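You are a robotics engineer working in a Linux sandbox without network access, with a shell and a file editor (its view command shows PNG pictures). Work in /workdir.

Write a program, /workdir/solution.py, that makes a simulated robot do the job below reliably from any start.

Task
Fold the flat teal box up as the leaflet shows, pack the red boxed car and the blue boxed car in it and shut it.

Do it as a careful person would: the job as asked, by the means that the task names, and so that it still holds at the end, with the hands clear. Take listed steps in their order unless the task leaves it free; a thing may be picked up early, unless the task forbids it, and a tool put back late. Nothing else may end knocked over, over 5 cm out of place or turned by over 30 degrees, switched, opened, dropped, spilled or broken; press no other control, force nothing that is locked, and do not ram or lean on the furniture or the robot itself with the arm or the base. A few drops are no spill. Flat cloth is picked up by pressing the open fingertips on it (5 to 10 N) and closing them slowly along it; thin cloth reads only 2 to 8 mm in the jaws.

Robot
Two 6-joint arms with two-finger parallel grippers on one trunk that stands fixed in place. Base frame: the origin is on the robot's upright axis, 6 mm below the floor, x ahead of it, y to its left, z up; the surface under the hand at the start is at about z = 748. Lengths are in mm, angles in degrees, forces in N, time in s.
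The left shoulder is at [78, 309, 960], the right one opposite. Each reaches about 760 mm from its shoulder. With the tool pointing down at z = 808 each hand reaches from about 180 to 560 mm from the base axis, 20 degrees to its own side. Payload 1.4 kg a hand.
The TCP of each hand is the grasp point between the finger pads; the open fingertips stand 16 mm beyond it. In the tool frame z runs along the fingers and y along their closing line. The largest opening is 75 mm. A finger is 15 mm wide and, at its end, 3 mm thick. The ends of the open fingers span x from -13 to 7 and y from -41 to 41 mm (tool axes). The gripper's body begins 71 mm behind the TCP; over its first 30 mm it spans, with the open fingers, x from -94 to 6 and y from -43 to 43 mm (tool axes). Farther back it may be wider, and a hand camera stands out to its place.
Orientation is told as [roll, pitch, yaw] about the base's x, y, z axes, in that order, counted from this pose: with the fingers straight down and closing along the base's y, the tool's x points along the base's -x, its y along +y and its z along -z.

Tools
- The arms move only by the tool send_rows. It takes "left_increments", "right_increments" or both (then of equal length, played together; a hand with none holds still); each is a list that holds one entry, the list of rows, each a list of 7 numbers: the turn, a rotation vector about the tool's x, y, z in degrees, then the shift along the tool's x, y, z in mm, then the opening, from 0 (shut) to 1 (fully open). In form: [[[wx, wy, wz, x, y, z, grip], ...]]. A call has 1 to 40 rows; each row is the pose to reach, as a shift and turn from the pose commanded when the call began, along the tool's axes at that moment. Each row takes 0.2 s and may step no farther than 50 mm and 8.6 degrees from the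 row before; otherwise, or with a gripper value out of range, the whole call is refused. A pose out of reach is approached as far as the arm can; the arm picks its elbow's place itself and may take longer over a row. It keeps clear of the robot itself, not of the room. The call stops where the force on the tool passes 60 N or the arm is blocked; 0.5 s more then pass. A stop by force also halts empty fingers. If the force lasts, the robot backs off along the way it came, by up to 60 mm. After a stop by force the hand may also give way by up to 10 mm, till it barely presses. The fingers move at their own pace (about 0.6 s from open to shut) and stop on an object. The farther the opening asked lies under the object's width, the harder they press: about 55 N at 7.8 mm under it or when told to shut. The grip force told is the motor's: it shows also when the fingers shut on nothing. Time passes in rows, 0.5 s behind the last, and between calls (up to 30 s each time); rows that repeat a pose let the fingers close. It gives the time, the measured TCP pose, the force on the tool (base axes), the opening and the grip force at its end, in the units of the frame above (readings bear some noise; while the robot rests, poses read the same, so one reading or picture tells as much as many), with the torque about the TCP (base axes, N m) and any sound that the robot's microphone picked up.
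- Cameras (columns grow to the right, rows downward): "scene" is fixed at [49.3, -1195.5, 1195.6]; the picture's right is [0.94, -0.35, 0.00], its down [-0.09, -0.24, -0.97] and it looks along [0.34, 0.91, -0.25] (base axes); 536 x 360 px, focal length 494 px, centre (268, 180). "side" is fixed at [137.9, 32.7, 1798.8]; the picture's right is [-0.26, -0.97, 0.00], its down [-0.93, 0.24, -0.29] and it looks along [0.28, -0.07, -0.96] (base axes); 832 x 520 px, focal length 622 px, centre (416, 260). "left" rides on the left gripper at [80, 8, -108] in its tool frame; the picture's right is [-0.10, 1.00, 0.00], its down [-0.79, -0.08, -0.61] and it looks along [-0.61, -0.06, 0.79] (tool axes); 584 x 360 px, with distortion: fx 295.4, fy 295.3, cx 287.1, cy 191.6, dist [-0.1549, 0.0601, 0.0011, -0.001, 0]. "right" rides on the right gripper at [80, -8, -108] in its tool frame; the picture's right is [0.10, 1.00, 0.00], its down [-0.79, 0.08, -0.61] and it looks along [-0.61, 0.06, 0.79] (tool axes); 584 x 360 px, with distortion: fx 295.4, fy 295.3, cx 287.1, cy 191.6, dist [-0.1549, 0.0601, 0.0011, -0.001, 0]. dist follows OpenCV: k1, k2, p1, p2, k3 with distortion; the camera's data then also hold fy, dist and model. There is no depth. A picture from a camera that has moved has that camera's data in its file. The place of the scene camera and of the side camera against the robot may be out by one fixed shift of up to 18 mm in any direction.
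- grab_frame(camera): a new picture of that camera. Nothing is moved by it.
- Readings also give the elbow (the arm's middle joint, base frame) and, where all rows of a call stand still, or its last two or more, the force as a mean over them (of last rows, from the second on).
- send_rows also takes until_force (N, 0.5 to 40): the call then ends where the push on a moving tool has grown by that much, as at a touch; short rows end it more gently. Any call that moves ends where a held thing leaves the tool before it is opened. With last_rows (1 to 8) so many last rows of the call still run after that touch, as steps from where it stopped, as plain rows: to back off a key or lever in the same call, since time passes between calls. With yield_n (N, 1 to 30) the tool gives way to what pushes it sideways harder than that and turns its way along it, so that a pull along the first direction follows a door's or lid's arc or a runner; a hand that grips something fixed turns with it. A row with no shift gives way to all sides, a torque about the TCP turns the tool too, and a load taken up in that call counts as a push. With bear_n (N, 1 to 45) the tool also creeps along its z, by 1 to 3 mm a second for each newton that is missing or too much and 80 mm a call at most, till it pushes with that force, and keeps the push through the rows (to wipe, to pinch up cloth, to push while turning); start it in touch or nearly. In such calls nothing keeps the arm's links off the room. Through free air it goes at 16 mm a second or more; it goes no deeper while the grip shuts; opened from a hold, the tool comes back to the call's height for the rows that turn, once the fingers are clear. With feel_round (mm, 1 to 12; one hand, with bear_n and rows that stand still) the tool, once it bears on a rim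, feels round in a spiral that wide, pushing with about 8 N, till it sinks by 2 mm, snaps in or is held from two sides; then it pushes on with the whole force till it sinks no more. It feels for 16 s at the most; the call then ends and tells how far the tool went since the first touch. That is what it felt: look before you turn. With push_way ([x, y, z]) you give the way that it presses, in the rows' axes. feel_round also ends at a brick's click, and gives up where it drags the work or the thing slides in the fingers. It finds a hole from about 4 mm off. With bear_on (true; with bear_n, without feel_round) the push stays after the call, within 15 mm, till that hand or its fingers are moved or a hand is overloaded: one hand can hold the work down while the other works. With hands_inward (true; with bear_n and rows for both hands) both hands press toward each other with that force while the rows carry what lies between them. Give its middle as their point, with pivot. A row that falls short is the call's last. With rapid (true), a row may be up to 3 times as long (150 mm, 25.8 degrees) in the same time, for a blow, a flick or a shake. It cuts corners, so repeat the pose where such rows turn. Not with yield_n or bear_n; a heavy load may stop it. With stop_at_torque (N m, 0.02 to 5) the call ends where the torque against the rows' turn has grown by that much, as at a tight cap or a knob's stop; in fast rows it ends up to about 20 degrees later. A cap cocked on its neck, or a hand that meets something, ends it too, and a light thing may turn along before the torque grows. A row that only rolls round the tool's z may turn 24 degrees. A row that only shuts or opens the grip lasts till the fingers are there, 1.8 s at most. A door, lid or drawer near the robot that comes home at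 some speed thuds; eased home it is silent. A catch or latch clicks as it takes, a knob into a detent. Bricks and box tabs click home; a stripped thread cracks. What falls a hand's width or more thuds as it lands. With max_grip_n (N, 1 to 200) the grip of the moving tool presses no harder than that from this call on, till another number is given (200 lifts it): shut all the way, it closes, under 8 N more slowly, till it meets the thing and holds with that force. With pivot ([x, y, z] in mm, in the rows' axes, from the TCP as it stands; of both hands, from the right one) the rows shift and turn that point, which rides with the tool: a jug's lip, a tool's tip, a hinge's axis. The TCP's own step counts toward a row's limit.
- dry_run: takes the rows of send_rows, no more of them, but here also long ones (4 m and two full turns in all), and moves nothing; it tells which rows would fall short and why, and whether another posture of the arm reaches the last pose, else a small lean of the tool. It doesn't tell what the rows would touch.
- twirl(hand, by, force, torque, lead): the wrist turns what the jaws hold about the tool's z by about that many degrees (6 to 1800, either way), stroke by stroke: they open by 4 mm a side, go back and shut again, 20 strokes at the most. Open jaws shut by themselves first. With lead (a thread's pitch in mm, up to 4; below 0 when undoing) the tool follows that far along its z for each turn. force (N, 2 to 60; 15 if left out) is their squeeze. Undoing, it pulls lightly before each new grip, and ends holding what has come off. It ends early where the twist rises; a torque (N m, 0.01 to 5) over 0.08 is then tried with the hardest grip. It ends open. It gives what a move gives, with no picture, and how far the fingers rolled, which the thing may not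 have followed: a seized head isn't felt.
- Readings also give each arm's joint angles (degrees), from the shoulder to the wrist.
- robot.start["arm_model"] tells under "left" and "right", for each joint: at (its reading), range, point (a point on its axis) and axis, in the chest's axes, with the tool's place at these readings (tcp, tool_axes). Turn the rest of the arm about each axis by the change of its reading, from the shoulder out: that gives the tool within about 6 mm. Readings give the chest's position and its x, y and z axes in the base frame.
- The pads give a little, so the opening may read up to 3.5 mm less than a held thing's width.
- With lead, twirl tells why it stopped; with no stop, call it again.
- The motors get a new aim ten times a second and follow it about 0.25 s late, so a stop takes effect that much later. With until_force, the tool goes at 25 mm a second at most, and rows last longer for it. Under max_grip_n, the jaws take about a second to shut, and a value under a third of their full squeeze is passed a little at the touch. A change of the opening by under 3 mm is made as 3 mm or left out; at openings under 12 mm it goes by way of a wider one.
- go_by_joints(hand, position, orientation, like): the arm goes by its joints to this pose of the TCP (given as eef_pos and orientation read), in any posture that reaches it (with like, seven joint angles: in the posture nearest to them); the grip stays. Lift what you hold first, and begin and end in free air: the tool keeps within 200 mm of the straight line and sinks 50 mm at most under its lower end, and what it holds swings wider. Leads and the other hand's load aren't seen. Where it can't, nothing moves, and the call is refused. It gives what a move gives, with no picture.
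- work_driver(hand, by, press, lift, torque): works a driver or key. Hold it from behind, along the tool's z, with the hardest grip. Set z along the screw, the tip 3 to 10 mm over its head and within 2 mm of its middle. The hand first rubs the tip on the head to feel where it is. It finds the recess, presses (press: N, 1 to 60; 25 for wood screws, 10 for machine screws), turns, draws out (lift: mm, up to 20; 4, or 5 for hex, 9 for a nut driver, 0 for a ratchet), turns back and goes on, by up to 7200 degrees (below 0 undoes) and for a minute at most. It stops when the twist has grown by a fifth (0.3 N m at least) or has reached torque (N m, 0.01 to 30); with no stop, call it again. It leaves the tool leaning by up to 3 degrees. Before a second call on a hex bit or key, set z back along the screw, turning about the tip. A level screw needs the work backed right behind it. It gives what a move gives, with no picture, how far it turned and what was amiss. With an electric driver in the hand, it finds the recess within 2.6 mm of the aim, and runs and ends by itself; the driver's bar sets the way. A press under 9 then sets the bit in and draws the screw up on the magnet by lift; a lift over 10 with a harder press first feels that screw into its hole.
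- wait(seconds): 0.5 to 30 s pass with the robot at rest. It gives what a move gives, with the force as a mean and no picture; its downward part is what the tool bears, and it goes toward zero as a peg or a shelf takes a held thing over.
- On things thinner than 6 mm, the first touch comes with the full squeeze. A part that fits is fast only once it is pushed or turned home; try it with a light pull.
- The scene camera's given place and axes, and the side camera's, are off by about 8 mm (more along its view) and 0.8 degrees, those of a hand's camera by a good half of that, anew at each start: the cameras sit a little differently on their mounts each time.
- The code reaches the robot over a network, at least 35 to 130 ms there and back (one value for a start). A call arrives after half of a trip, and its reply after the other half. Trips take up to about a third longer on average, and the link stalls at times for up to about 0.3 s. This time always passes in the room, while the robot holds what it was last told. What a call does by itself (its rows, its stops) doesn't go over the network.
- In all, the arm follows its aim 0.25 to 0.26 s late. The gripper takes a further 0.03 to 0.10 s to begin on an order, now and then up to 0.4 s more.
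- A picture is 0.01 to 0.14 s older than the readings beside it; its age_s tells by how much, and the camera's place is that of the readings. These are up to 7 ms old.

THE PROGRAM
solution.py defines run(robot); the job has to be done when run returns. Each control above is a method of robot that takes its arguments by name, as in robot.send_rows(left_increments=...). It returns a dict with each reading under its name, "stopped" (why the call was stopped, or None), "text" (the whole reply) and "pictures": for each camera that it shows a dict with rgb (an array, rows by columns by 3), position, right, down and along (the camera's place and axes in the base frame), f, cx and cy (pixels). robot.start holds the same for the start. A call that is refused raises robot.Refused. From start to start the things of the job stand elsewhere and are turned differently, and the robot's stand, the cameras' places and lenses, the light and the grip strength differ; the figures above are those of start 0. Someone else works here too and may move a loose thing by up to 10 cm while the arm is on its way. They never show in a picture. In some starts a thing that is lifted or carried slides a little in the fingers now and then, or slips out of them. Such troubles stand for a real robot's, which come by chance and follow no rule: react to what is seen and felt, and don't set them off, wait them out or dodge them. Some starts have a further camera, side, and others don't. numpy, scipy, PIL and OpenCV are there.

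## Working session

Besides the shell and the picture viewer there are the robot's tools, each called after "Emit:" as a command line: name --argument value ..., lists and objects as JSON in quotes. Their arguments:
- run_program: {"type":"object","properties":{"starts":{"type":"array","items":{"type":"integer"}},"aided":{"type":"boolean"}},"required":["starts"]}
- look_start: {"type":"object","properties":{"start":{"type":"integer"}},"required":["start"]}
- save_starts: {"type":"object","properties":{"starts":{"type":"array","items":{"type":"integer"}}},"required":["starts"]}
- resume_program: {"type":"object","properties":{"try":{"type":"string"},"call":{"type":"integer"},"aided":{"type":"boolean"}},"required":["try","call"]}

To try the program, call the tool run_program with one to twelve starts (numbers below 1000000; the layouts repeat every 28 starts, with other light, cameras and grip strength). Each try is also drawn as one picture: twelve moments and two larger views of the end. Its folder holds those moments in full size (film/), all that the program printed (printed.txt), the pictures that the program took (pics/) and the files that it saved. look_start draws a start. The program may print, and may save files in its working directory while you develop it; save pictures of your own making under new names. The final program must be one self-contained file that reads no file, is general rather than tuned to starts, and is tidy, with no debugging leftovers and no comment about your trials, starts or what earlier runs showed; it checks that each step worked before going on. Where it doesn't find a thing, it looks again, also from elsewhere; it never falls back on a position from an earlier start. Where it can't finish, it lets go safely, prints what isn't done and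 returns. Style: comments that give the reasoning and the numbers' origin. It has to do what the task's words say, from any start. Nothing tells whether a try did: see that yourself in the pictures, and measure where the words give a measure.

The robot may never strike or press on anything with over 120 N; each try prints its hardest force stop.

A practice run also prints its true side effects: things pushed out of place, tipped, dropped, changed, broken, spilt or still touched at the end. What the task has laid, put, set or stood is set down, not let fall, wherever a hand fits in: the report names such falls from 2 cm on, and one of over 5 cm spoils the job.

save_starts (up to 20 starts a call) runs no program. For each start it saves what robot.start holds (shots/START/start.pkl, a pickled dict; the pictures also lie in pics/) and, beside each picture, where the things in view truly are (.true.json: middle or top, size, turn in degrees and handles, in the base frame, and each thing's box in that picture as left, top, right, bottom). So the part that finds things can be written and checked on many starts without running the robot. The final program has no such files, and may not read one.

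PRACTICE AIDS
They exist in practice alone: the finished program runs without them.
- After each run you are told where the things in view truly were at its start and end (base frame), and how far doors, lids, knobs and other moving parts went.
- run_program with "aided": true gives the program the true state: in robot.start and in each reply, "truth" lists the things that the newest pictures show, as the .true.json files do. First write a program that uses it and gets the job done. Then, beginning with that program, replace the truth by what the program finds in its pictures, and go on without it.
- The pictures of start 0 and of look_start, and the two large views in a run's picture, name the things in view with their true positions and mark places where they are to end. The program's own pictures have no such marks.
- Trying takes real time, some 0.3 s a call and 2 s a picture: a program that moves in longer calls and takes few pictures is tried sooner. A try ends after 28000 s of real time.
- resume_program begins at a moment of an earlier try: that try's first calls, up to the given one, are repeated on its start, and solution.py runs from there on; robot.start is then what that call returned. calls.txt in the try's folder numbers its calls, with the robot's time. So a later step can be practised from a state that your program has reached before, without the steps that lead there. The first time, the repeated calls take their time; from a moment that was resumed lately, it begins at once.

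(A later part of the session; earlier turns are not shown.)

```bash
cd /workdir && cat steps.py st2.py st3.py
```

```text
from core import *
def tool(z,x):
    z=np.array(z,float); z/=np.linalg.norm(z); x=np.array(x,float); x-=z*(x@z); x/=np.linalg.norm(x); return np.array([x,np.cross(z,x),z]).T
U,V,Z=np.eye(3); sn,cs=lambda a:np.sin(np.radians(a)),lambda a:np.cos(np.radians(a))
def T(b,tag,h=None,pt=TIP):
    t=truth(b.last); print(tag,*([b.rel(h,pt),b.H[h].w] if h else []),t.pop('box',''),' '.join(f'{k}{v:.0f}' for k,v in sorted(t.items()) if abs(v)>2))
def sync(b):
    b.grab('side'); t=truth(b.tr); t.pop('box',0); b.ang=t
def relook(b,h,wide=False):
    b.box[h]=b.look(h,wide)
def drag(b,h,xy,yaw):
    H=b.H[h]
    for it in range(4):
        o,B=b.box[h]; y0=np.degrees(np.arctan2(B[1,0],B[0,0])); d=np.array(xy)-o[:2]
        if np.linalg.norm(d)<6 and abs(yaw-y0)<2: return
        R=tool(-Z,-U); F=(0,0,-8)
        b.move(**{h:b.at(h,(0,0,50),R,g=1)},hold=1); b.move(**{h:[b.at(h,(0,0,3),R,g=1),b.at(h,(0,0,3),R,g=1,F=F)]},step=12)
        p0,R0_=H.pose(); goal=(np.r_[xy,o[2]],rv([0,0,yaw-y0])@B); b.box[h]=goal; lead=np.zeros(3)
        for k in range(3):
            b.move(**{h:b.at(h,(0,0,3),R,g=1,F=F+goal[1].T@lead)},step=8,rstep=3,hold=1)
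            p,Rn=H.pose(); Q=Rn@R0_.T; now=p+Q@(o-p0); e=(goal[0]-now)*[1,1,0]; print(' drag',e)
            if np.linalg.norm(e)<4: break
            lead=lead+.2*e
        turn=unrv(Q)[2]; b.box[h]=(np.r_[now[:2],o[2]],rv([0,0,turn])@B)
        b.move(**{h:[b.at(h,(0,0,3),R,g=1,F=F),b.at(h,(0,0,3),R,g=1),b.at(h,(0,0,110),R,g=1)]},hold=1); relook(b,h,True)
def straddle(b,h,c,n,L,cam,phi0,d,amax,N=12,Fd=18,log=True):
    # c: point of the crease (table level), n: outward unit vector
    H=b.H[h]; c=np.array(c,float); R0_=tool(-Z,cam); ax=np.cross(n,Z); side=-np.sign(R0_[:,1]@n)
    hh=L*sn(phi0)+1.5*(1-cs(phi0)); a0=-np.degrees(np.arctan(3.3/(d+L+6)))
    def geo(al):
        dl=np.degrees(np.arcsin(min(1,(hh+d*sn(al-a0))/L))); return d*cs(al)+L*cs(dl)+1.5*sn(dl),al-a0+dl
    def P(al,w,z=3,F=0,g=None): return b.at(h,c-n*d+Z*z,rotv(ax,al)@R0_,(0,side*(w/2+1),16),w/75 if g is None else g,(0,0,-F))
    w0=geo(a0)[0]; wo=min(75,w0+9); up=max(14,hh+10); top=min(100,max(70,b.rel(h)[2]))
    b.move(**{h:[P(a0,wo,top),P(a0,wo,70)]},hold=2,kw=dict(max_grip_n=N)); b.learn(h,.7); relook(b,h)
    b.move(**{h:[P(a0,wo,up)]},step=15); b.move(**{h:[P(a0,wo,3),P(a0,wo,3,Fd)]},step=6)
    if log: T(b,'down',h,(0,side*H.w/2,16))
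    b.move(**{h:[P(a0,w,3,Fd) for w in np.linspace(wo,w0,4)[1:]]+[P(a0,w0,3,Fd,0)]},hold=3)
    if log: T(b,'shut',h,(0,side*H.w/2,16))
    b.move(**{h:[P(a,geo(a)[0],3,Fd,0) for a in np.linspace(a0,amax,int((amax-a0)/3)+1)[1:]]},hold=1)
    w1,ph=geo(amax)
    if log: T(b,f'top want {w1:.1f} {ph:.0f}',h,(0,side*H.w/2,16))
    b.move(**{h:[P(amax,min(75,w1+8),3,Fd),P(amax-8,min(75,w1+14),3,Fd/2),P(amax-12,75,3,0),P(amax-12,75,15),P(5,75,70)]},step=15)
    if log: T(b,'left')
def pinchwall(b,h,c,n,L,cam,phi0,over,N=25,Fd=10,log=True):
    H=b.H[h]; c=np.array(c,float); R0_=tool(-Z,cam); ax=np.cross(n,Z); side=-np.sign(R0_[:,1]@n)
    def P(al,w,d,z=3,F=0,g=None): return b.at(h,c-n*d+Z*z,rotv(ax,al)@R0_,(0,side*(w/2+.5),16),w/75 if g is None else g,(0,0,-F))
    d=max(7,7-L*cs(phi0)); w0=d+max(0,L*cs(phi0))+2; wo=w0+7
    b.move(**{h:[P(0,wo,d,max(70,b.rel(h)[2])),P(0,wo,d,70)]},hold=2,kw=dict(max_grip_n=N)); b.learn(h,.7); relook(b,h)
    b.move(**{h:[P(0,wo,d,15)]},step=12); b.move(**{h:[P(0,wo,d,3),P(0,wo,d,3,Fd)]},step=6)
    if log: T(b,'down',h,(0,side*H.w/2,16))
    b.move(**{h:[P(0,w,min(d,w-1.5),3,Fd) for w in np.linspace(wo,3,int(wo/4))[1:]]+[P(0,3,1.5,3,Fd,0)]},hold=4)
    if log: T(b,'shut',h,(0,side*H.w/2,16))
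    b.move(**{h:P(over,3,1.5,3,Fd,0)},rstep=3,hold=1)
    if log: T(b,'over %s'%unrv((b.box[h][1].T@H.pose()[1])@R0_.T),h,(0,side*H.w/2,16))
    b.move(**{h:[P(over-16,3,1.5,3,Fd,0)]},rstep=4)
    b.move(**{h:[P(over-16,20,10,3,0)]},hold=2); b.move(**{h:[P(0,20,10,70,0)]},step=15)
    if log: T(b,'left')
from steps import *
def A(*x): return np.array(x,float)
def unit(v): v=np.array(v,float); return v/np.linalg.norm(v)
def lean(d,t,cam):
    """tool leaning by t toward the level direction d, camera side toward cam"""
    d=unit(d); return rotv(np.cross(Z,d),t)@tool(-Z,cam)
def az(a): return A(cs(a),sn(a),0)
FING=np.array([(x,s*np.interp(z,[0,16,36,56],[2.2,5,11,19]),-z) for z in np.arange(0,60,2.) for x in np.linspace(-np.interp(z,[0,16,36,51,68],[5,20,40,55,94]),5.5,8) for s in(-1,1)])
def touch(name,ang,pt,R):
    Rp,tp=frames(ang)[name]; loc=FING@R.T@Rp; m=inpoly(loc[:,:2]+pt,PANELS[name][3]); n=Rp[:,2]
    return Rp@A(*pt,0)+tp-n*loc[m,2].max(),n
def now(b): return truth(b.last)
def hold(b,h,uv,R,F=18,look=True):
    top=b.at(h,(*uv,75),R,g=1); b.move(**{h:top},hold=2); b.learn(h,.7)
    if look: relook(b,h)
    b.jaws(h,0)
    b.move(**{h:[b.at(h,(*uv,10),R)]},step=15); b.move(**{h:[b.at(h,(*uv,3),R),b.at(h,(*uv,3),R,F=(0,0,-F))]},step=5)
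    b.held=(h,uv,R)
def unhold(b,z=80):
    h,uv,R=b.held; b.move(**{h:[b.at(h,(*uv,3),R),b.at(h,(*uv,z),R)]},step=20)
def settle(b,h,tip,R,F,tol=2,cap=10,n=3,**k):
    F=np.array(F,float)
    for i in range(n):
        e=tip-b.rel(h,k.get('pt',TIP))
        if np.linalg.norm(e)<tol: break
        d=.3*e; F=F+d*min(1,2.5/np.linalg.norm(d)); F*=min(1,cap/np.linalg.norm(F)); b.move(**{h:b.at(h,tip,R,F=F,**k)},hold=1)
    return F
def foldup(b,h,c,n,L,cam,peak,phi0):
    c=A(*c,1.5); r=L-11
    def fr(a): return n*cs(a)+Z*sn(a),Z*cs(a)-n*sn(a)
    def tip(a): e,m=fr(a); return c+r*e-3.5*m
    def R(a): return lean(n,np.interp(a,[30,120,170],[45,28,15]),cam)
    out=c+n*(L+10); b.move(**{h:b.at(h,out+Z*70,R(0),g=1)},hold=2); b.learn(h,.7); relook(b,h)
    b.jaws(h,0); b.move(**{h:b.at(h,out+Z*10,R(0))},step=15)
    b.move(**{h:[b.at(h,out,R(0),F=-2*Z),b.at(h,c+n*(L-4),R(0),F=-2*Z-2*n)]},step=4,hold=1); T(b,'under',h)
    a0=8; f=np.zeros(2)
    for a1 in (50,90,peak):
        def F(a): e,m=fr(a); return f[0]*e+(f[1]+np.interp(a,[phi0,phi0+14,160],[0,1.3,6]))*m
        b.move(**{h:[b.at(h,tip(a),R(a),F=F(a)) for a in np.linspace(a0,a1,int((a1-a0)/6)+2)[1:]]},hold=1)
        f=f+np.array(fr(a1))@(settle(b,h,tip(a1),R(a1),F(a1))-F(a1)); a0=a1; T(b,f'at {a1} {f} {tip(a1)}',h)
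    s=.58*(peak-14)
    b.move(**{h:[b.at(h,tip(a),R(a),F=F(peak)@fr(peak)[1]*fr(a)[1]*np.clip((a-s)/(peak-s),0,1)) for a in np.linspace(peak,s-22,12)[1:]]},hold=1)
    b.move(**{h:b.at(h,tip(s-22)+n*35+Z*55,R(s-22))},step=20); T(b,'free')
def hand(sv): return 'left' if sv>0 else 'right'
def sidewall(b,sv):
    h,o=hand(sv),hand(-sv); nm='LS' if sv>0 else 'RS'; n=sv*V
    b.move(**{o:b.at(o,-n*130+Z*90,lean(-n,22,-U))})
    straddle(b,h,n*76.5,n,43.5,-U,0,16,22,log=False); sync(b); print(b.ang)
    b.move(**{h:b.at(h,n*135+Z*75,lean(n,45,-U),g=1)})
    hold(b,o,(0,0),lean(-n,22,-U)); foldup(b,h,(0,76.5*sv),n,43.5,-U,128,b.ang.get(nm,0)); unhold(b); sync(b)
def ear(b,sv,su,peak=150):
    h,o=hand(sv),hand(-sv); w='LS' if sv>0 else 'RS'; nm=w[0]+('FE' if su<0 else 'BE'); n=sv*V; ph=b.ang[w]
    R=lean(n,max(12,90-ph),n); pt=(su*(65.6+36),sv*100)
    def P(a,f=0,off=0):
        p,m=touch(nm,{w:ph,nm:a},pt,R); return p-m*off,m*f
    up=R@A(0,0,-1); a0=b.ang.get(nm,0); p0=P(a0,off=8)[0]
    b.move(**{h:b.at(h,p0+up*70,R,g=1)},hold=2); b.learn(h,.7); relook(b,h)
    hold(b,o,(-su*25,-sv*15),lean(-n,22,-U))
    b.jaws(h,0); b.move(**{h:b.at(h,p0,R)},step=12); f=np.zeros(3)
    for a1 in (90,peak):
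        b.move(**{h:[b.at(h,P(a)[0],R,F=P(a,1+a/100)[1]) for a in np.linspace(a0,a1,int((a1-a0)/8)+2)[1:]]},hold=1); a0=a1
        T(b,f'ear {a1} {P(a1)[0]}',h)
    F=settle(b,h,P(peak)[0],R,P(peak,2.5)[1],cap=5); T(b,f'ear {F}',h); s=.58*(peak-14)
    b.move(**{h:[b.at(h,P(a)[0],R) for a in np.linspace(peak,s-18,10)[1:]]},hold=1)
    b.move(**{h:b.at(h,P(s-18)[0]+up*70,R)},step=15); T(b,'free'); unhold(b); sync(b)
def truecar(b,h,which):
    """car pose in this hand's frame, from the truth (development only)"""
    b.grab('side'); cars=sorted([t for t in b.tr['truth'] if t['name']=='boxed car'],key=lambda t:-t['centre'][1]); t=cars[which]
    o,B=boxframe(b.tr); o2,B2=b.box[h]; return B.T@(A(*t['centre'])-o),t['yaw']-np.degrees(np.arctan2(B[1,0],B[0,0])),t['size']
def movecar(b,h,c,yaw,c2,yaw2,lift=8):
    H=b.H[h]; best=None
    for k in (0,180):
        for k2 in (0,180):
            d=(yaw2+k2-yaw-k+180)%360-180
            if abs(d)>90: continue
            R1,R2=tool(-Z,az(yaw+k)),tool(-Z,az(yaw2+k2)); m=min(H.solve(*b.at(h,(*p[:2],8),R)[:2],H.qc)[2] for p,R in((c,R1),(c2,R2)))
            if best is None or m>best[0]: best=(m,R1,R2)
    _,R1,R2=best; P=lambda p,z,R,g:b.at(h,(*p[:2],z),R,g=g)
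    b.move(**{h:P(c,70,R1,1)},hold=2); b.learn(h,.7); b.move(**{h:P(c,8,R1,1)},step=15); b.move(**{h:P(c,8,R1,0)},hold=5,kw=dict(max_grip_n=9)); print('car w',H.w)
    b.move(**{h:[P(c,8+lift,R1,0),P(c2,8+lift,R2,0)]},step=15); print('car w',H.w,b.force(h)); b.move(**{h:P(c2,6,R2,0)},step=4,hold=1); b.move(**{h:P(c2,7,R2,.85)},hold=2); b.move(**{h:P(c2,80,R2,.85)})
def pinchside(b,h,sv,u=15):
    w='LS' if sv>0 else 'RS'; ph=b.ang[w]; n=sv*V; R=lean(n,90-ph,-U); Rp,tp=frames(b.ang)[w]; p=Rp@A(u,sv*(76.5+18),1.5)+tp; up=-R[:,2]
    b.move(**{h:b.at(h,p+up*65,R,g=1)},hold=2); b.learn(h,.7); relook(b,h,True)
    b.move(**{h:[b.at(h,p+up*40,R,g=.4),b.at(h,p,R,g=.4)]},step=12); b.move(**{h:b.at(h,p,R)},hold=5,kw=dict(max_grip_n=20)); T(b,'pinched',h)
    return p,R
def carry(b,h,p,R,xy,yaw):
    o,B=b.box[h]; y0=np.degrees(np.arctan2(B[1,0],B[0,0])); path=[]
    for t in np.linspace(0,1,6)[1:]:
        b.box[h]=(o+t*(A(*xy,o[2])-o),rv([0,0,t*(yaw-y0)])@B); path.append(b.at(h,p,R))
    b.move(**{h:path},step=8,rstep=3,hold=2); T(b,'carried',h)
    for k in b.box: b.box[k]=b.box[h]
CH=('FW','WT','IW')
def front1(b):
    RB=lean(az(120),52,az(210)); side=1 if (RB@V)[2]<0 else -1; lo=(0,side*37.5,16)
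    P=lambda p,R=RB,F=(0,0,0):b.at('left',p,R,lo,1,F)
    b.move(left=b.at('left',(0,150,110),lean(V,20,-U)))
    p,R=pinchside(b,'right',-1); carry(b,'right',p,R,(368,35),-45)
    b.move(left=P((-140,105,65)),hold=2); b.learn('left',.7); relook(b,'left',True); b.save('p1')
    Q=lambda a:b.at('right',A(69,0,0)+rv([0,a,0])@(p-A(69,0,0)),rv([0,a,0])@R)
    b.move(right=Q(10),step=6,rstep=3,hold=1); T(b,'tipped','right')
    b.move(left=[P((-140,95,8)),P((-140,56,6))],step=10,hold=1); T(b,'under','left',lo)
    b.move(right=Q(4),step=4,rstep=2,hold=1); b.move(right=(*Q(4)[:2],.4),hold=2); b.move(right=b.at('right',p-R[:,2]*65,R,g=.4),step=15); T(b,'let go')
    hold(b,'right',(12,-12),lean(A(1,-.7,0),27,-V+U*0),look=False); T(b,'held')
    for a in ((25,8,5),(42,17,12),(58,25,20),(72,32,27),(84,38,32)):
        Rp,tp=frames(dict(zip(CH,a)))['IW']; t=Rp@A(-146,52,-6)+tp
        b.move(left=P(t,F=Rp[:,2]*2),step=8,hold=1); T(b,f'{a} {t}','left',lo)
    for a in ((58,25,20),(25,8,5)):
        Rp,tp=frames(dict(zip(CH,a)))['IW']; t=Rp@A(-146,52,-6)+tp; b.move(left=P(t),step=10)
    b.move(left=[P(t+A(0,50,0)),P(t+A(0,50,30))],step=15); T(b,'free')
def front2(b,v0=12):
    h='left'; R=lambda l:rv([0,-l,0])@lean(V,15,-V); side=1 if R(0)[0,1]>0 else -1
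    def P(t,l,w=0,F=(0,0,0),g=None): return b.at(h,t,R(l),(0,side*(w/2+1)*(w>0),16),w/75 if g is None else g,F)
    def C(a,l,r=32): return touch('IW',dict(zip(CH,a)),(-118.8-r,v0),R(l))
    def face(a,r=32):
        Rp,tp=frames(dict(zip(CH,a)))['IW']; return Rp@A(-118.8-r,v0,-1.2)+tp,Rp[:,2]
    f0=b.ang.get('FW',50); t0=C((f0-12,0,0),20)[0]
    b.move(left=[b.at(h,(-150,110,110),lean(az(150),25,az(240)),g=1),P(t0+A(-10,10,60),15,g=1)],hold=2); b.learn(h,.7); relook(b,h,True)
    b.jaws(h,0); b.move(left=P(t0+A(-10,0,60),15)); b.move(left=P(t0,20),step=12)
    for a,l in (((f0,1,1),20),((70,9,8),20),((81,20,18),18),((84,35,30),10),((82,52,46),0)):
        t,n=C(a,l); b.move(left=P(t,l,F=n*np.interp(sum(a),[50,120,180],[0,2,3])),step=6,hold=1); T(b,f'{a} {t}',h)
    t,n=face(a); b.move(left=P(t,-2,F=n*3)); b.move(left=[P(t,-2,w,n*3) for w in range(8,57,8)],hold=1,kw=dict(max_grip_n=25)); b.move(left=P(t,20,56,n*3),rstep=4,hold=1); T(b,'opened',h,(0,side*28,16))
    for a,l in (((90,55,50),20),((90,62,62),14),((90,68,75),8),((90,70,88),3),((90,72,98),0)):
        t,n=face(a); w=(t[0]+70.5)/cs(l)-1; b.move(left=P(t,l,w,n*4+U*3),step=5,hold=2); T(b,f'{a} {t} {w:.0f}',h,(0,side*(b.L.w/2+1),16))
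    b.move(left=P(A(-59.5,v0,13),0,10,g=0),step=4,hold=5); T(b,'shut',h,(0,side*(b.L.w/2+1),16)); b.save('f2')
    b.move(left=P(A(-55,v0,13),0,20),hold=3); T(b,'eased',h)
from st2 import *
def wallpose(sv,ph,u,beta,a=14):
    w='LS' if sv>0 else 'RS'; Rp,tp=frames({w:ph})[w]
    return Rp@A(u,sv*(76.5+a),1.5)+tp, rv([-sv*(90-ph),0,0])@rv([0,beta,0])@tool(-Z,-U)
def pinch(b,h,sv,u,beta,N=50):
    p,R=wallpose(sv,b.ang['LS' if sv>0 else 'RS'],u,beta); up=-R[:,2]
    b.move(**{h:b.at(h,p+up*70,R,g=1)},hold=2); b.learn(h,.7); relook(b,h,True)
    b.move(**{h:[b.at(h,p+up*45,R,g=.4),b.at(h,p,R,g=.4)]},step=12,kw=dict(max_grip_n=200)); b.jaws(h,0,N); b.move(**{h:b.at(h,p,R)},hold=2); T(b,'pinched',h)
    return p,R
def overbend(b,sv,peak=150):
    h,o=hand(sv),hand(-sv); n=sv*V; c=A(0,76.5*sv,1.5); r=34
    def fr(a): return n*cs(a)+Z*sn(a),Z*cs(a)-n*sn(a)
    def tip(a): e,m=fr(a); return c+r*e-3*m
    def R(a): return lean(n,np.interp(a,[30,120,170],[45,28,15]),-U)
    F=lambda a:fr(a)[1]*np.interp(a,[65,133,140,150,160],[0,4.5,9,15,18])
    b.move(**{h:b.at(h,tip(45)+Z*65,R(45),g=1),o:b.at(o,-n*100+Z*90,lean(-n,22,-U),g=1)},hold=2); b.learn(h,.7); relook(b,h); b.jaws(h,0)
    hold(b,o,(0,-25*sv),lean(-n,22,-U))
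    b.move(**{h:[b.at(h,tip(a),R(a),F=F(a)) for a in range(45,peak+1,5)]},step=12,hold=2); T(b,'peak',h)
    b.move(**{h:[b.at(h,tip(a),R(a),F=F(a)*.5) for a in range(peak,59,-8)]+[b.at(h,tip(60)+Z*65,R(60))]},step=12,hold=1); T(b,'free'); unhold(b); sync(b)
def roll(b,v0=25):
    h='left'; R=lambda l:rv([0,-l,0])@lean(V,np.interp(l,[20,36],[15,8]),-V); side=1 if R(0)[0,1]>0 else -1
    def P(t,l,w=0,F=(0,0,0),g=None): return b.at(h,t,R(l),(0,side*(w/2+1)*(w>0),16),w/75 if g is None else g,F)
    def C(a,l,r=32): return touch('IW',dict(zip(CH,a)),(-118.8-r,v0),R(l))
    def face(a,r=32):
        Rp,tp=frames(dict(zip(CH,a)))['IW']; return Rp@A(-118.8-r,v0,-1.2)+tp,Rp[:,2]
    b.move(left=P((-178,v0,65),25,g=1),hold=2); b.learn(h,.7); relook(b,h,True); b.jaws(h,0)
    p,Rw=wallpose(-1,80,35,10); b.move(right=b.at('right',p,Rw),rstep=4); Q=lambda a,F=0:b.at('right',A(69,0,0)+rv([0,a,0])@(p-A(69,0,0)),rv([0,a,0])@Rw,F=-F*Z)
    b.move(right=Q(15),step=6,rstep=3,hold=1); T(b,'tipped','right')
    b.move(left=[P((-168,v0,35),30),P((-160,v0,18),36),P((-139,v0,16),36)],step=10,hold=1); T(b,'under',h)
    b.move(right=Q(0,2),step=4,rstep=2,hold=1); T(b,'down','right')
    for a,l in (((25,3,2),36),((45,3,2),34),((70,3,2),28)):
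        t,n=face(a,25); b.move(left=P(t,l,F=n*2),step=6,hold=1)
    b.move(right=b.at('right',*wallpose(-1,94,35,10),F=-5*Z),rstep=3,hold=1); T(b,'upright'); need(b,FW=(50,90)); b.save('f1')
def roll2(b,v0=25):
    h='left'; R=lambda l:rv([0,-l,0])@lean(V,np.interp(l,[20,36],[15,8]),-V); side=1 if R(0)[0,1]>0 else -1
    def P(t,l,w=0,F=(0,0,0),g=None): return b.at(h,t,R(l),(0,side*(w/2+1)*(w>0),16),w/75 if g is None else g,F)
    def C(a,l,r=32): return touch('IW',dict(zip(CH,a)),(-118.8-r,v0),R(l))
    def face(a,r=32):
        Rp,tp=frames(dict(zip(CH,a)))['IW']; return Rp@A(-118.8-r,v0,-1.2)+tp,Rp[:,2]
    f=np.zeros(3)
    def go(t,l,w,F,tag):
        b.move(left=P(t,l,w,F+f),step=5,hold=1); pt=(0,side*(b.L.w/2+1)*(w>0),16); T(b,f'{tag} {t} {f}',h,pt)
        f[:]=f*.8+.25*(t-b.rel(h,pt)); f[:]*=min(1,8/np.linalg.norm(f))
    for a,l,F in (((90,8,6),20,3),((90,30,12),18,5),((90,55,12),10,6),((90,80,12),0,6)):
        t,n=C(a,l,18); go(t,l,0,n*F,a)
    f[:]=0; go(A(-55,v0,48),0,0,-Z*7,'near'); go(A(-55,v0,47),0,0,-Z*18,'press'); f[:]=0
    a=(90,84,12); t,n=face(a); go(t,-2,0,n*4,'out'); b.move(left=[P(t,-2,w,n*4+f) for w in range(8,57,8)],hold=1); go(t,15,56,n*4,'opened')
    for a,l in (((90,88,22),15),((90,88,37),12),((90,88,52),8),((90,85,70),3),((90,72,95),0)):
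        t,n=face(a); w=(t[0]+70.5)/cs(l)-1; go(t,l,w,n*4+U*3,a)
    b.move(left=P(A(-59.5,v0,15),0,10,f,g=0),step=4,hold=5,kw=dict(max_grip_n=30)); T(b,'shut',h,(0,side*(b.L.w/2+1),16)); b.save('f2')
    b.move(left=P(A(-55,v0,15),0,20),hold=3); T(b,'eased',h)
def need(b,**k):
    if type(b.r).__name__=='R': return
    sync(b)
    for n,(lo,hi) in k.items():
        if not lo<=b.ang.get(n,0)<=hi: raise RuntimeError(f'{n} {b.ang}')
def ear2(b,sv,su,peak=140):
    h,o=hand(sv),hand(-sv); w='LS' if sv>0 else 'RS'; nm=w[0]+('FE' if su<0 else 'BE'); n=sv*V; ph=b.ang[w]
    R=lambda a:lean(az(135),np.interp(a,[0,40,110],[18,22,8]),az(np.interp(a,[40,130],[265,215]))); pt=lambda a:(su*(65.6+45),sv*(76.5+np.interp(a,[50,100],[15,22])))
    def P(a,f=0,off=0):
        p,m=touch(nm,{w:ph,nm:a},pt(a),R(a)); return p-m*off,m*f
    a0=b.ang.get(nm,0); p0=P(a0,off=8)[0]; up=-R(a0)[:,2]
    b.move(**{h:b.at(h,p0+up*70,R(a0),g=1)},hold=2); b.learn(h,.7); relook(b,h,True); b.jaws(h,0)
    b.move(**{h:b.at(h,p0,R(a0))},step=12)
    for a1 in (15,50,90,peak):
        b.move(**{h:[b.at(h,P(a)[0],R(a),F=P(a,.6+max(a,0)/120)[1]) for a in np.linspace(a0,a1,int((a1-a0)/8)+2)[1:]]},hold=1); a0=a1
        T(b,f'ear {a1} {P(a1)[0]} {b.force(h)}',h)
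    F=settle(b,h,P(peak)[0],R(peak),P(peak,1.8)[1],cap=4); T(b,f'ear {F}',h); s=.58*(peak-14)
    b.move(**{h:[b.at(h,P(a)[0],R(a)) for a in np.linspace(peak,s-18,10)[1:]]},hold=1)
    b.move(**{h:b.at(h,P(s-18)[0]+Z*60,R(s-18))},step=15); T(b,'free'); need(b,**{nm:(55,100)})
```

```bash
cd /workdir && cat vis0.py tips.py geo.py dry.py lg.py mont.py; ls runs v pics | head -80
```

```text
from lib0 import *
from scipy.ndimage import map_coordinates
def mirror(half): return half+[(u,-v) for u,v in half[::-1]]
def flip(poly): return [(u,-v) for u,v in poly[::-1]]
SIDE=[(-66.5,76.5),(66.5,76.5),(66.5,120),(-66.5,120)]
FE=[(-65.6,80),(-65.6,118.2),(-102,118.2),(-121,108),(-121,80)]
BE=[(65.6,80),(116.3,80),(116.3,108),(98,118),(65.6,118)]
WING=[(120,71.8),(234,71.8),(222,106.8),(157,106.8),(145,100.5),(135,94),(126,85.5),(121.5,79)]
PANELS={
 'base':(None,None,None,mirror([(69,76.5),(-69,76.5)])),
 'LS':('base',(0,76.5),(1,0),SIDE),'RS':('base',(0,-76.5),(-1,0),flip(SIDE)),
 'LFE':('LS',(-65.6,0),(0,1),FE),'RFE':('RS',(-65.6,0),(0,1),flip(FE)),
 'LBE':('LS',(65.6,0),(0,-1),BE),'RBE':('RS',(65.6,0),(0,-1),flip(BE)),
 'FW':('base',(-69,0),(0,1),mirror([(-69,77.3),(-111.9,77.3)])),
 'WT':('FW',(-111.9,0),(0,1),mirror([(-111.9,74),(-118.8,74)])),
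 'IW':('WT',(-118.8,0),(0,1),mirror([(-118.8,74),(-160.3,71.5),(-160.3,59.5),(-163.2,59.5),(-163.2,25.5),(-160.3,25.5)])),
 'BW':('base',(69.2,0),(0,-1),mirror([(112.1,76.5),(69.2,76.5)])),
 'LID':('BW',(112.1,0),(0,-1),mirror([(240.5,72.3),(112.1,72.3)])),
 'LW':('LID',(0,71.8),(1,0),WING),'RW':('LID',(0,-71.8),(-1,0),flip(WING)),
 'FL':('LID',(240.5,0),(0,-1),mirror([(276.3,55),(240.5,67)])),
}
def frames(ang):
    F={'base':(np.eye(3),np.zeros(3))}
    for n,(par,pv,ax,_) in PANELS.items():
        if par:
            R=rotv([*ax,0],ang.get(n,0)); c=np.array([*pv,1.5]); Rp,tp=F[par]
            F[n]=(Rp@R,Rp@(c-R@c)+tp)
    return F
def inpoly(P,poly):
    poly=np.asarray(poly,float); x,y=P[:,0,None],P[:,1,None]; a=poly; b=np.roll(poly,-1,0)
    with np.errstate(all='ignore'):
        c=((a[:,1]>y)!=(b[:,1]>y))&(x<(b[:,0]-a[:,0])*(y-a[:,1])/(b[:,1]-a[:,1])+a[:,0])
    return c.sum(1)%2==1
def edge_samples(step=3.):
    out=[]
    for n,(_,_,_,poly) in PANELS.items():
        p=np.array(poly,float); area=np.sum(p[:,0]*np.roll(p[:,1],-1)-p[:,1]*np.roll(p[:,0],-1))
        for i,(a,b) in enumerate(zip(p,np.roll(p,-1,0))):
            L=np.linalg.norm(b-a)
            if L<5: continue
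            t=(b-a)/L; nn=np.array([t[1],-t[0]])*np.sign(area); k=max(1,int((L-3)/step))
            for s in (np.arange(k)+.5)/k*(L-3)+1.5:
                q=a+t*s; o=(q+nn*1.0)[None]
                if any(inpoly(o,PANELS[m][3])[0] for m in PANELS): continue
                out.append((n,q,t,nn,i))
    return out
ES=edge_samples()
E_N=np.array([e[0] for e in ES]);E_P=np.array([e[1] for e in ES]);E_T=np.array([e[2] for e in ES]);E_O=np.array([e[3] for e in ES]);E_I=np.array([e[4] for e in ES])
def teal(rgb):
    f=rgb.astype(np.float32); return (f[...,1]+f[...,2]-2*f[...,0])/(f.sum(2)+40)
def hit(F,eye,P,skip=None):
    """first panel crossing along eye->P (param t) """
    T=np.full(len(P),np.inf)
    for n,(R,t) in F.items():
        e=(eye-t)@R; q=(P-t)@R
        with np.errstate(all='ignore'): s=(1.5-e[2])/(q[:,2]-e[2])
        m=(s>0)&inpoly((e+(q-e)*s[:,None])[:,:2],PANELS[n][3])
        if skip is not None: m&=skip!=n
        T=np.where(m,np.minimum(T,s),T)
    return T
def campose(c): return np.array([c['right'],c['down'],c['along']]).T,np.array(c['position'],float)
def proj(c,Rc,pc,P): return project({**c,'position':pc,'right':Rc[:,0],'down':Rc[:,1],'along':Rc[:,2]},P)
def finger_mask(c,h,w,grow=5):
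    Rc=np.array([[-.1,1,0],[-.79,-.08,-.61],[-.61,-.06,.79]]).T*[[1],[1],[1]]; pc=np.array([80,8,-108.])
    if h=='right': Rc=np.array([[.1,1,0],[-.79,.08,-.61],[-.61,.06,.79]]).T; pc=np.array([80,-8,-108.])
    m=np.zeros(c['rgb'].shape[:2],np.uint8)
    for s in(-1,1):
        P=np.array([(x,s*(w/2+y),z) for z,x0,t in((17,-7,3),(-20,-42,12),(-58,-94,29)) for x in(x0,7) for y in(0,t)],float)
        cv2.fillConvexPoly(m,cv2.convexHull(proj(c,Rc,pc,P).astype(np.int32)),1)
    m[295:]=1
    return cv2.dilate(m,np.ones((2*grow+1,)*2,np.uint8))
def coarse(c,Rc,pc,ang,mask,reach=45):
    t=teal(c['rgb']); T=np.clip((t-0.08)/0.08,-1,1)*(mask==0); F=frames(ang); best=None
    T=cv2.copyMakeBorder(cv2.resize(T.astype(np.float32),None,fx=.5,fy=.5,interpolation=cv2.INTER_AREA),*[reach//2]*4,cv2.BORDER_CONSTANT,value=0)
    for roll in (-6,-3,0,3,6):
        R=Rc@rotv([0,0,1],roll); m=np.zeros((c['rgb'].shape[0]//2,c['rgb'].shape[1]//2),np.uint8)
        for n,(Rp,tp) in F.items():
            p=np.array(PANELS[n][3],float); p=np.concatenate([np.linspace(a,b,4,endpoint=False) for a,b in zip(p,np.roll(p,-1,0))])
            P=np.c_[p,np.full(len(p),1.5)]@Rp.T+tp
            if ((P-pc)@R[:,2]).min()<10: continue
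            cv2.fillPoly(m,[(proj(c,R,pc,P)/2).round().astype(np.int32)],1)
        k=m.astype(np.float32); k=k-cv2.GaussianBlur(k,(0,0),6)
        S=cv2.matchTemplate(T,k,cv2.TM_CCORR); _,v,_,loc=cv2.minMaxLoc(S)
        if best is None or v>best[0]: best=(v,R,2*(np.array(loc)-reach//2))
    _,R,d=best
    return R@Rot.from_rotvec([d[1]/c['f'],-d[0]/c['f'],0]).as_matrix()
def model_points(ang,eye,sel=None):
    F=frames(ang); P=np.zeros((len(ES),3));Tn=P.copy();O=P.copy()
    for n,(R,t) in F.items():
        m=E_N==n; e=(eye-t)@R
        facing=np.sum((e[:2]-E_P[m])*E_O[m],1)>0
        z=np.where(facing==(e[2]>1.5),ZB,3-ZB) if 0 else np.where(facing,ZB,3.) if e[2]>1.5 else np.where(facing,3-ZB,0.)
        P[m]=np.c_[E_P[m],z]@R.T+t; Tn[m]=E_T[m]@R[:,:2].T; O[m]=E_O[m]@R[:,:2].T
    return F,P,Tn,O
ZB=1.5
def measure(c,t,Rc,pc,ang,mask,rng):
    F,P,Tn,O=model_points(ang,pc)
    uv=proj(c,Rc,pc,P); d=proj(c,Rc,pc,P+Tn)-uv; n=np.c_[d[:,1],-d[:,0]]; n/=np.linalg.norm(n,axis=1)[:,None]+1e-9
    n*=np.sign(np.sum(n*(proj(c,Rc,pc,P+O)-uv),1))[:,None]
    H,W=t.shape; ok=((P-pc)@Rc[:,2]>20)&(uv[:,0]>4)&(uv[:,0]<W-5)&(uv[:,1]>4)&(uv[:,1]<H-5)
    ok[ok]&=mask[uv[ok,1].astype(int),uv[ok,0].astype(int)]==0
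    dist=np.linalg.norm(P-pc,axis=1)
    ok&=hit(F,pc,P,E_N)>1-4/dist
    for k in(2.5,5,8): ok&=np.isinf(hit(F,pc,P+O*k))
    i=np.where(ok)[0]; s=np.arange(-rng-1.5,rng+1.6,.5)
    q=uv[i,None]+n[i,None]*s[None,:,None]
    pr=map_coordinates(t,[q[...,1]-.5,q[...,0]-.5],order=1,mode='nearest')
    g=pr[:,:-4]-pr[:,4:]; sg=s[2:-2]
    g=g*(pr[:,:-4]>0.03)
    j=np.argmax((g*np.exp(-.5*(sg/rng)**2))[:,1:-1],1)+1; r=np.arange(len(i)); a,b,cc=g[r,j-1],g[r,j],g[r,j+1]
    off=sg[j]+.5*np.clip(.5*(a-cc)/np.minimum(a-2*b+cc,-1e-6),-1,1)
    good=b>0.1
    return i[good],(uv[i]+n[i]*off[:,None])[good],n[i][good],len(i)
def fit(c,Rc,pc,ang,mask,ranges=(14,8,4,2.5,2.5)):
    t=teal(c['rgb']); R0_,p0=Rc,pc
    for rng in ranges:
        i,tg,n,nv=measure(c,t,Rc,pc,ang,mask,rng)
        P=model_points(ang,pc)[1][i]
        for it in range(4):
            def res(x): return np.sum((proj(c,Rc@Rot.from_rotvec(x[:3]).as_matrix(),pc+x[3:],P)-tg)*n,1)
            r=res(np.zeros(6)); h=[1e-4]*3+[1e-2]*3; J=np.array([(res(np.eye(6)[k]*h[k])-r)/h[k] for k in range(6)]).T
            w=1/(1+(r/(rng/5))**2)
            A=J.T@(J*w[:,None])+np.diag([100]*3+[.002]*3)
            x=-np.linalg.solve(A,J.T@(w*r)); Rc=Rc@Rot.from_rotvec(x[:3]).as_matrix(); pc=pc+x[3:]
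    return Rc,pc,dict(i=i,r=r,tg=tg,n=n,nv=nv,A=A,P=P)
def draw(c,Rc,pc,ang,info=None,k=2,mask=None):
    im=cv2.resize(c['rgb'][:,:,::-1],None,fx=k,fy=k,interpolation=cv2.INTER_CUBIC)
    for u in proj(c,Rc,pc,model_points(ang,pc)[1]): cv2.circle(im,tuple((u*k).clip(-1e4,1e4).astype(int)),1,(0,0,255),-1)
    if info:
        for u in info['tg']: cv2.circle(im,tuple((u*k).astype(int)),1,(255,255,255),-1)
    if mask is not None:
        cs,_=cv2.findContours(cv2.resize(mask,None,fx=k,fy=k),0,1); cv2.drawContours(im,cs,-1,(255,0,255),1)
    return im
from vis0 import *
from scipy.optimize import least_squares
np.set_printoptions(precision=2,suppress=True,linewidth=170)
def mount(h):
    s=1 if h=='left' else -1
    return Rot.from_euler('xyz',[-37.76,0,90+5.59*s],degrees=True).as_matrix(),np.array([80,8.*s,-108])
def finger_pts(s,par,w=75):
    xf,xb,t0,t1,xb1,t2,xb2,x2=par
    return np.array([(x,s*(w/2+y),z) for z,x0,x1,t in((16,xb,xf,t0),(0,xb1,xf+(x2-xf)*.5,t1),(-12,xb2,x2,t2)) for x in(x0,x1) for y in(0,t)],float)
PAR=[4,-3,2.2,5,-20,8.5,-32,5]
def sil(c,Rm,pm,s,par):
    uv=proj(c,Rm,pm,finger_pts(s,par)); hull=cv2.convexHull(uv.astype(np.float32))[:,0].astype(float); return uv,hull
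def find_tip(G,c,h,s):
    Rm,pm=mount(h); uv,hull=sil(c,Rm,pm,s,PAR); apex=uv[2:4].mean(0)
    k=4; m=np.zeros((34*k,44*k),np.uint8); o=np.floor(apex)-[22,10]
    cv2.fillConvexPoly(m,((hull-o)*k*16-8).round().astype(np.int32),1,shift=4)
    T=-cv2.resize(m.astype(np.float32),(44,34),interpolation=cv2.INTER_AREA)
    r=28; x0,y0=o.astype(int); S=cv2.matchTemplate(G[y0-r:y0+34+r,x0-r:x0+44+r],T,cv2.TM_CCOEFF_NORMED)
    S=cv2.resize(S,None,fx=8,fy=8,interpolation=cv2.INTER_CUBIC); _,v,_,l=cv2.minMaxLoc(S)
    d=(np.array(l)+.5)/8-.5-r
    return apex+d,v,hull+d
if __name__=='__main__':
  out={'left':[],'right':[]}; ims=[]
  for s in range(28):
    d=pickle.load(open(f'shots/{s}/start.pkl','rb'))
    for h in out:
        c=d['pictures'][h]; G=np.minimum(c['rgb'].max(2),130).astype(np.float32)
        t=[find_tip(G,c,h,sg) for sg in(-1,1)]
        if min(x[1] for x in t)>.75:
            Rm,pm=mount(h); P=np.array([finger_pts(sg,PAR)[2:4].mean(0) for sg in(-1,1)])
            r=least_squares(lambda x:np.r_[(proj(c,Rm@Rot.from_rotvec(x[3:],degrees=True).as_matrix(),pm+x[:3],P)-[t[0][0],t[1][0]]).ravel()/.3,x[:3]/4,x[3:]/.4],np.zeros(6))
            out[h].append(r.x)
  for h in out: a=np.array(out[h]); print(h,len(a),a.mean(0),a.std(0))
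  for s in (6,20):
    st,P=pickle.load(open(f'runs/007_start{s}/pics.pkl','rb'))
    for h in('right','left'):
        C=[c for hh,c,l,_ in P if hh==h and l[h+'_grip_width']>74]; c=C[0]
        m=np.percentile(np.array([c['rgb'] for c in C]),70,axis=0).astype(np.uint8); G=np.minimum(m.max(2),130).astype(np.float32)
        t=[find_tip(G,c,h,sg) for sg in(-1,1)]; Rm,pm=mount(h); Pp=np.array([finger_pts(sg,PAR)[2:4].mean(0) for sg in(-1,1)])
        r=least_squares(lambda x:np.r_[(proj(c,Rm@Rot.from_rotvec(x[3:],degrees=True).as_matrix(),pm+x[:3],Pp)-[t[0][0],t[1][0]]).ravel()/.3,x[:3]/4,x[3:]/.4],np.zeros(6))
        print(s,h,t[0][1],t[1][1],'in cam axes',Rm.T@r.x[:3],r.x[3:])
        for a,_,hull in t:
            x0,y0=(a-[22,10]).astype(int); im=cv2.resize(m[y0:y0+44,x0:x0+44,::-1],None,fx=8,fy=8,interpolation=cv2.INTER_CUBIC)
            cv2.polylines(im,[((hull-[x0,y0])*8).astype(np.int32)],True,(0,0,255)); ims.append(im)
  cv2.imwrite('v/a.png',np.vstack([np.hstack(ims[:4]),np.hstack(ims[4:])]))
from core import *
from scipy.spatial import cKDTree
ST=pickle.load(open('/workdir/shots/6/start.pkl','rb')); KK={h:Kin(ST,h) for h in('left','right')}
def tool(z,x):
    z=np.array(z,float); z/=np.linalg.norm(z); x=np.array(x,float); x-=z*(x@z); x/=np.linalg.norm(x); return np.array([x,np.cross(z,x),z]).T
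def grid(*r,s=6): return np.stack(np.meshgrid(*[np.linspace(a,b,max(2,int((b-a)/s)+1)) for a,b in r]),-1).reshape(-1,3)
def cloud(h,w):
    sg=1 if h=='left' else -1; F=[]
    for z in np.arange(16,-62,-4.):
        x0=np.interp(-z,[-16,0,20,35,52],[-5,-20,-40,-55,-94]); t=np.interp(-z,[-16,0,20,40,55],[2.2,5,11,19,27])
        for x in np.linspace(x0,6,max(2,int((6-x0)/6))):
            for s in(-1,1): F+=[(x,s*(w/2+.5),z),(x,s*min(w/2+.5+t,max(45,w/2+8)),z)]
    body=grid((-94,6),(-45,45),(-85,-62),s=10)
    cyl=[(-44.5+29*np.cos(a),29*np.sin(a),z) for a in np.linspace(0,6.28,16) for z in range(-200,-84,10)]
    cam=np.r_[grid((73,103),(8*sg-12,8*sg+12),(-135,-105),s=10),np.linspace((-15,0,-150),(80,8*sg,-130),12)]
    return np.array(F),np.r_[body,cyl,cam]
SPH=np.array([v for v in grid((-1,1),(-1,1),(-1,1),s=1) if v.any()]); SPH/=np.linalg.norm(SPH,axis=1)[:,None]
def arm(h,q,w):
    p,R,P,A=KK[h].fk(q,True); f,b=cloud(h,w)
    return f@R.T+p,np.concatenate([b@R.T+p]+[c+SPH*r for c,r in[(P[4],36),(P[4]+A[4]*32*np.sign(A[4]@(P[4]-P[3])),33),(P[3],40)]+[(P[3]+(P[2]-P[3])*t,32) for t in(.2,.4,.6,.8,1)]])
def slab(P):
    d=np.c_[P[:,0]-168,np.abs(P[:,1])-440,np.abs(P[:,2]-876)-17]; return (np.linalg.norm(np.maximum(d,0),axis=1)+np.minimum(d.max(1),0)).min()
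def ik(h,p,R,q0=None):
    best=None
    for q in ([q0] if q0 is not None else [])+[np.array([np.degrees(np.arctan2(p[1]-KK[h].pt[0][1],p[0]-60)),30,90,40,90,r]) for r in(-70,70)]:
        q,e,m=KK[h].ik(p,R,q); q[5]=(q[5]+180)%360-180; m=np.minimum(q-KK[h].rng[:,0],KK[h].rng[:,1]-q).min()
        if e>1: m=-99
        if best is None or m>best[1]: best=(q,m)
        if m>0: break
    return best
def chk(h,c,yaw,tip,R,w=0,zt=738,q0=None):
    B=rv([0,0,yaw]); Rw=B@R; p=np.array([*c,zt])+B@np.array(tip,float)-Rw@TIP
    q,m=ik(h,p,Rw,q0)
    return q,m,slab(np.concatenate(arm(h,q,w)))
def room(P,z):
    """clearance to the zones where other things stand in some layout"""
    def d(*a): a=np.array(a); return (np.linalg.norm(np.maximum(a,0),axis=0)+np.minimum(a.max(0),0)).min()
    x,y,h=P[:,0],P[:,1],P[:,2]-z
    return min(d(315-x,328-y,h-173),d(445+.6*h-x,300-abs(y),h-265),d(265-y,h-28),d(y+225,h-28),d(608+.55*h-x,h-265))
# offline run of solution.py on a perfect arm: reach, shelf, table and hand-hand clearance
import sys,os; sys.path.insert(0,'/workdir'); os.makedirs('/tmp/dry',exist_ok=True); os.chdir('/tmp/dry')
import core,geo,numpy as np,builtins,traceback
from core import *
from scipy.spatial import cKDTree
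rep={}; ext={}
def play(s,P,**kw):
    ln=tuple(f.lineno for f in traceback.extract_stack() if f.filename.endswith(('solution.py','steps.py','st2.py','st3.py')))
    N=len(next(iter(P.values())))
    for k in range(N):
        for h,path in P.items():
            H=s.H[h]; p,R,g,W=path[k]; q,e,m=H.solve(p,R,H.qc); q0=q; q=q+np.degrees(H.K.jac(q).T@W/1000/KJ); m=np.minimum(q-H.K.rng[:,0],H.K.rng[:,1]-q).min()
            H.qc=H.q=q0; H.qf=q; H.aim=(p,R); H.grip=g; H.W=W; H.w=75*g
            if k%2 and k<N-1: continue
            C={n:geo.arm(n,G.q+G.dq(G.q),G.w) for n,G in s.H.items()}; me=np.concatenate(C[h]); ot=np.concatenate(C['left' if h=='right' else 'right'])
            z=s.box[h][0][2]; d=min(geo.slab(me+[0,0,dz]) for dz in(731-z,750-z)); hh=cKDTree(ot).query(me)[0].min(); tb=C[h][1][:,2].min()-z
            if any(G.W.any() for G in s.H.values()):
                C2=[np.concatenate(geo.arm(n,getattr(G,'qf',G.qc),G.w)) for n,G in s.H.items()]; hh=min(hh,cKDTree(C2[0]).query(C2[1])[0].min()+5)
            rm=geo.room(me,z)
            bad=min((m if e<1 else -99)-5,d-12,hh-15,tb-12,rm-8)
            if bad<0 and bad<rep.get(ln,(0,))[0]: rep[ln]=(bad,f'{ln} {h} k{k}/{N} tip{s.rel(h).round()} q{q.round()} e{e:.0f} m{m:.0f} shelf{d:.0f} hands{hh:.0f} table{tb:.0f} room{rm:.0f}\n')
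Rig.play=play; Rig.look=lambda s,h,wide=False:s.box[h]; Rig.grab=lambda s,c:setattr(s,'tr',s.last); Rig.save=lambda s,n:0; Rig.learn=lambda s,h,k=1:0
import steps; steps.sync=lambda b:0
class R:
    dry=True
    start={'truth':[{'name':'flat teal box','centre':[0,0,0],'yaw':0,'tilt':0}],'text':''}
    def wait(s,**k): return s.start
builtins.print=lambda *a,**k:0
import solution
try: solution.run(R())
finally: sys.stdout.write(''.join(v[1] for v in rep.values())+f'dry done\n')
import pickle,sys
from core import *
f=open(sys.argv[1]+'/log.pkl','rb'); L=[]
while 1:
    try: L.append(pickle.load(f))
    except EOFError: break
b=pickle.load(open(sys.argv[2],'rb')); h=sys.argv[3]; H=b.H[h]
for d in L[int(sys.argv[4]):int(sys.argv[5])]:
    qc,q,F,tq,w,t=d[h]; H.q=q; H.qc=qc; print(t,b.rel(h),w,b.force(h),F,q,qc-q)
import sys,cv2,numpy as np
# mont.py out scale cols files...
out,sc,cols=sys.argv[1],float(sys.argv[2]),int(sys.argv[3])
ims=[]
for f in sys.argv[4:]:
    crop=None
    if ':' in f: f,c=f.split(':'); crop=list(map(int,c.split(',')))
    im=cv2.imread(f)
    if crop: im=im[crop[1]:crop[3],crop[0]:crop[2]]
    im=cv2.resize(im,None,fx=sc,fy=sc,interpolation=cv2.INTER_CUBIC if sc>1 else cv2.INTER_AREA)
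    cv2.putText(im,f.split('/')[-1][:-4],(3,14),0,0.5,(0,0,255),1); ims.append(im)
H=max(i.shape[0] for i in ims);W=max(i.shape[1] for i in ims)
ims=[cv2.copyMakeBorder(i,0,H-i.shape[0],0,W-i.shape[1],0) for i in ims]
while len(ims)%cols: ims.append(ims[0]*0)
cv2.imwrite(out,np.vstack([np.hstack(ims[i:i+cols]) for i in range(0,len(ims),cols)]))
pics:

runs:
003_start0
004_start0
005_start6
006_start6
007_start20
007_start6
008_start6
009_start6
010_start6
011_start6
012_start6
013_start6
014_start6
015_start27
016_start6
017_start6
018_start6
019_start6
020_start6
021_start6
022_start6
023_start6
024_start6
025_start6
026_start6
027_start6
028_start6
029_start6
030_start6
031_start6
032_start6
033_start6

v:
a.png
scene0.png
scene1.png
scene2.png
scene3.png
side0.png
side1.png
side2.png
side3.png
```

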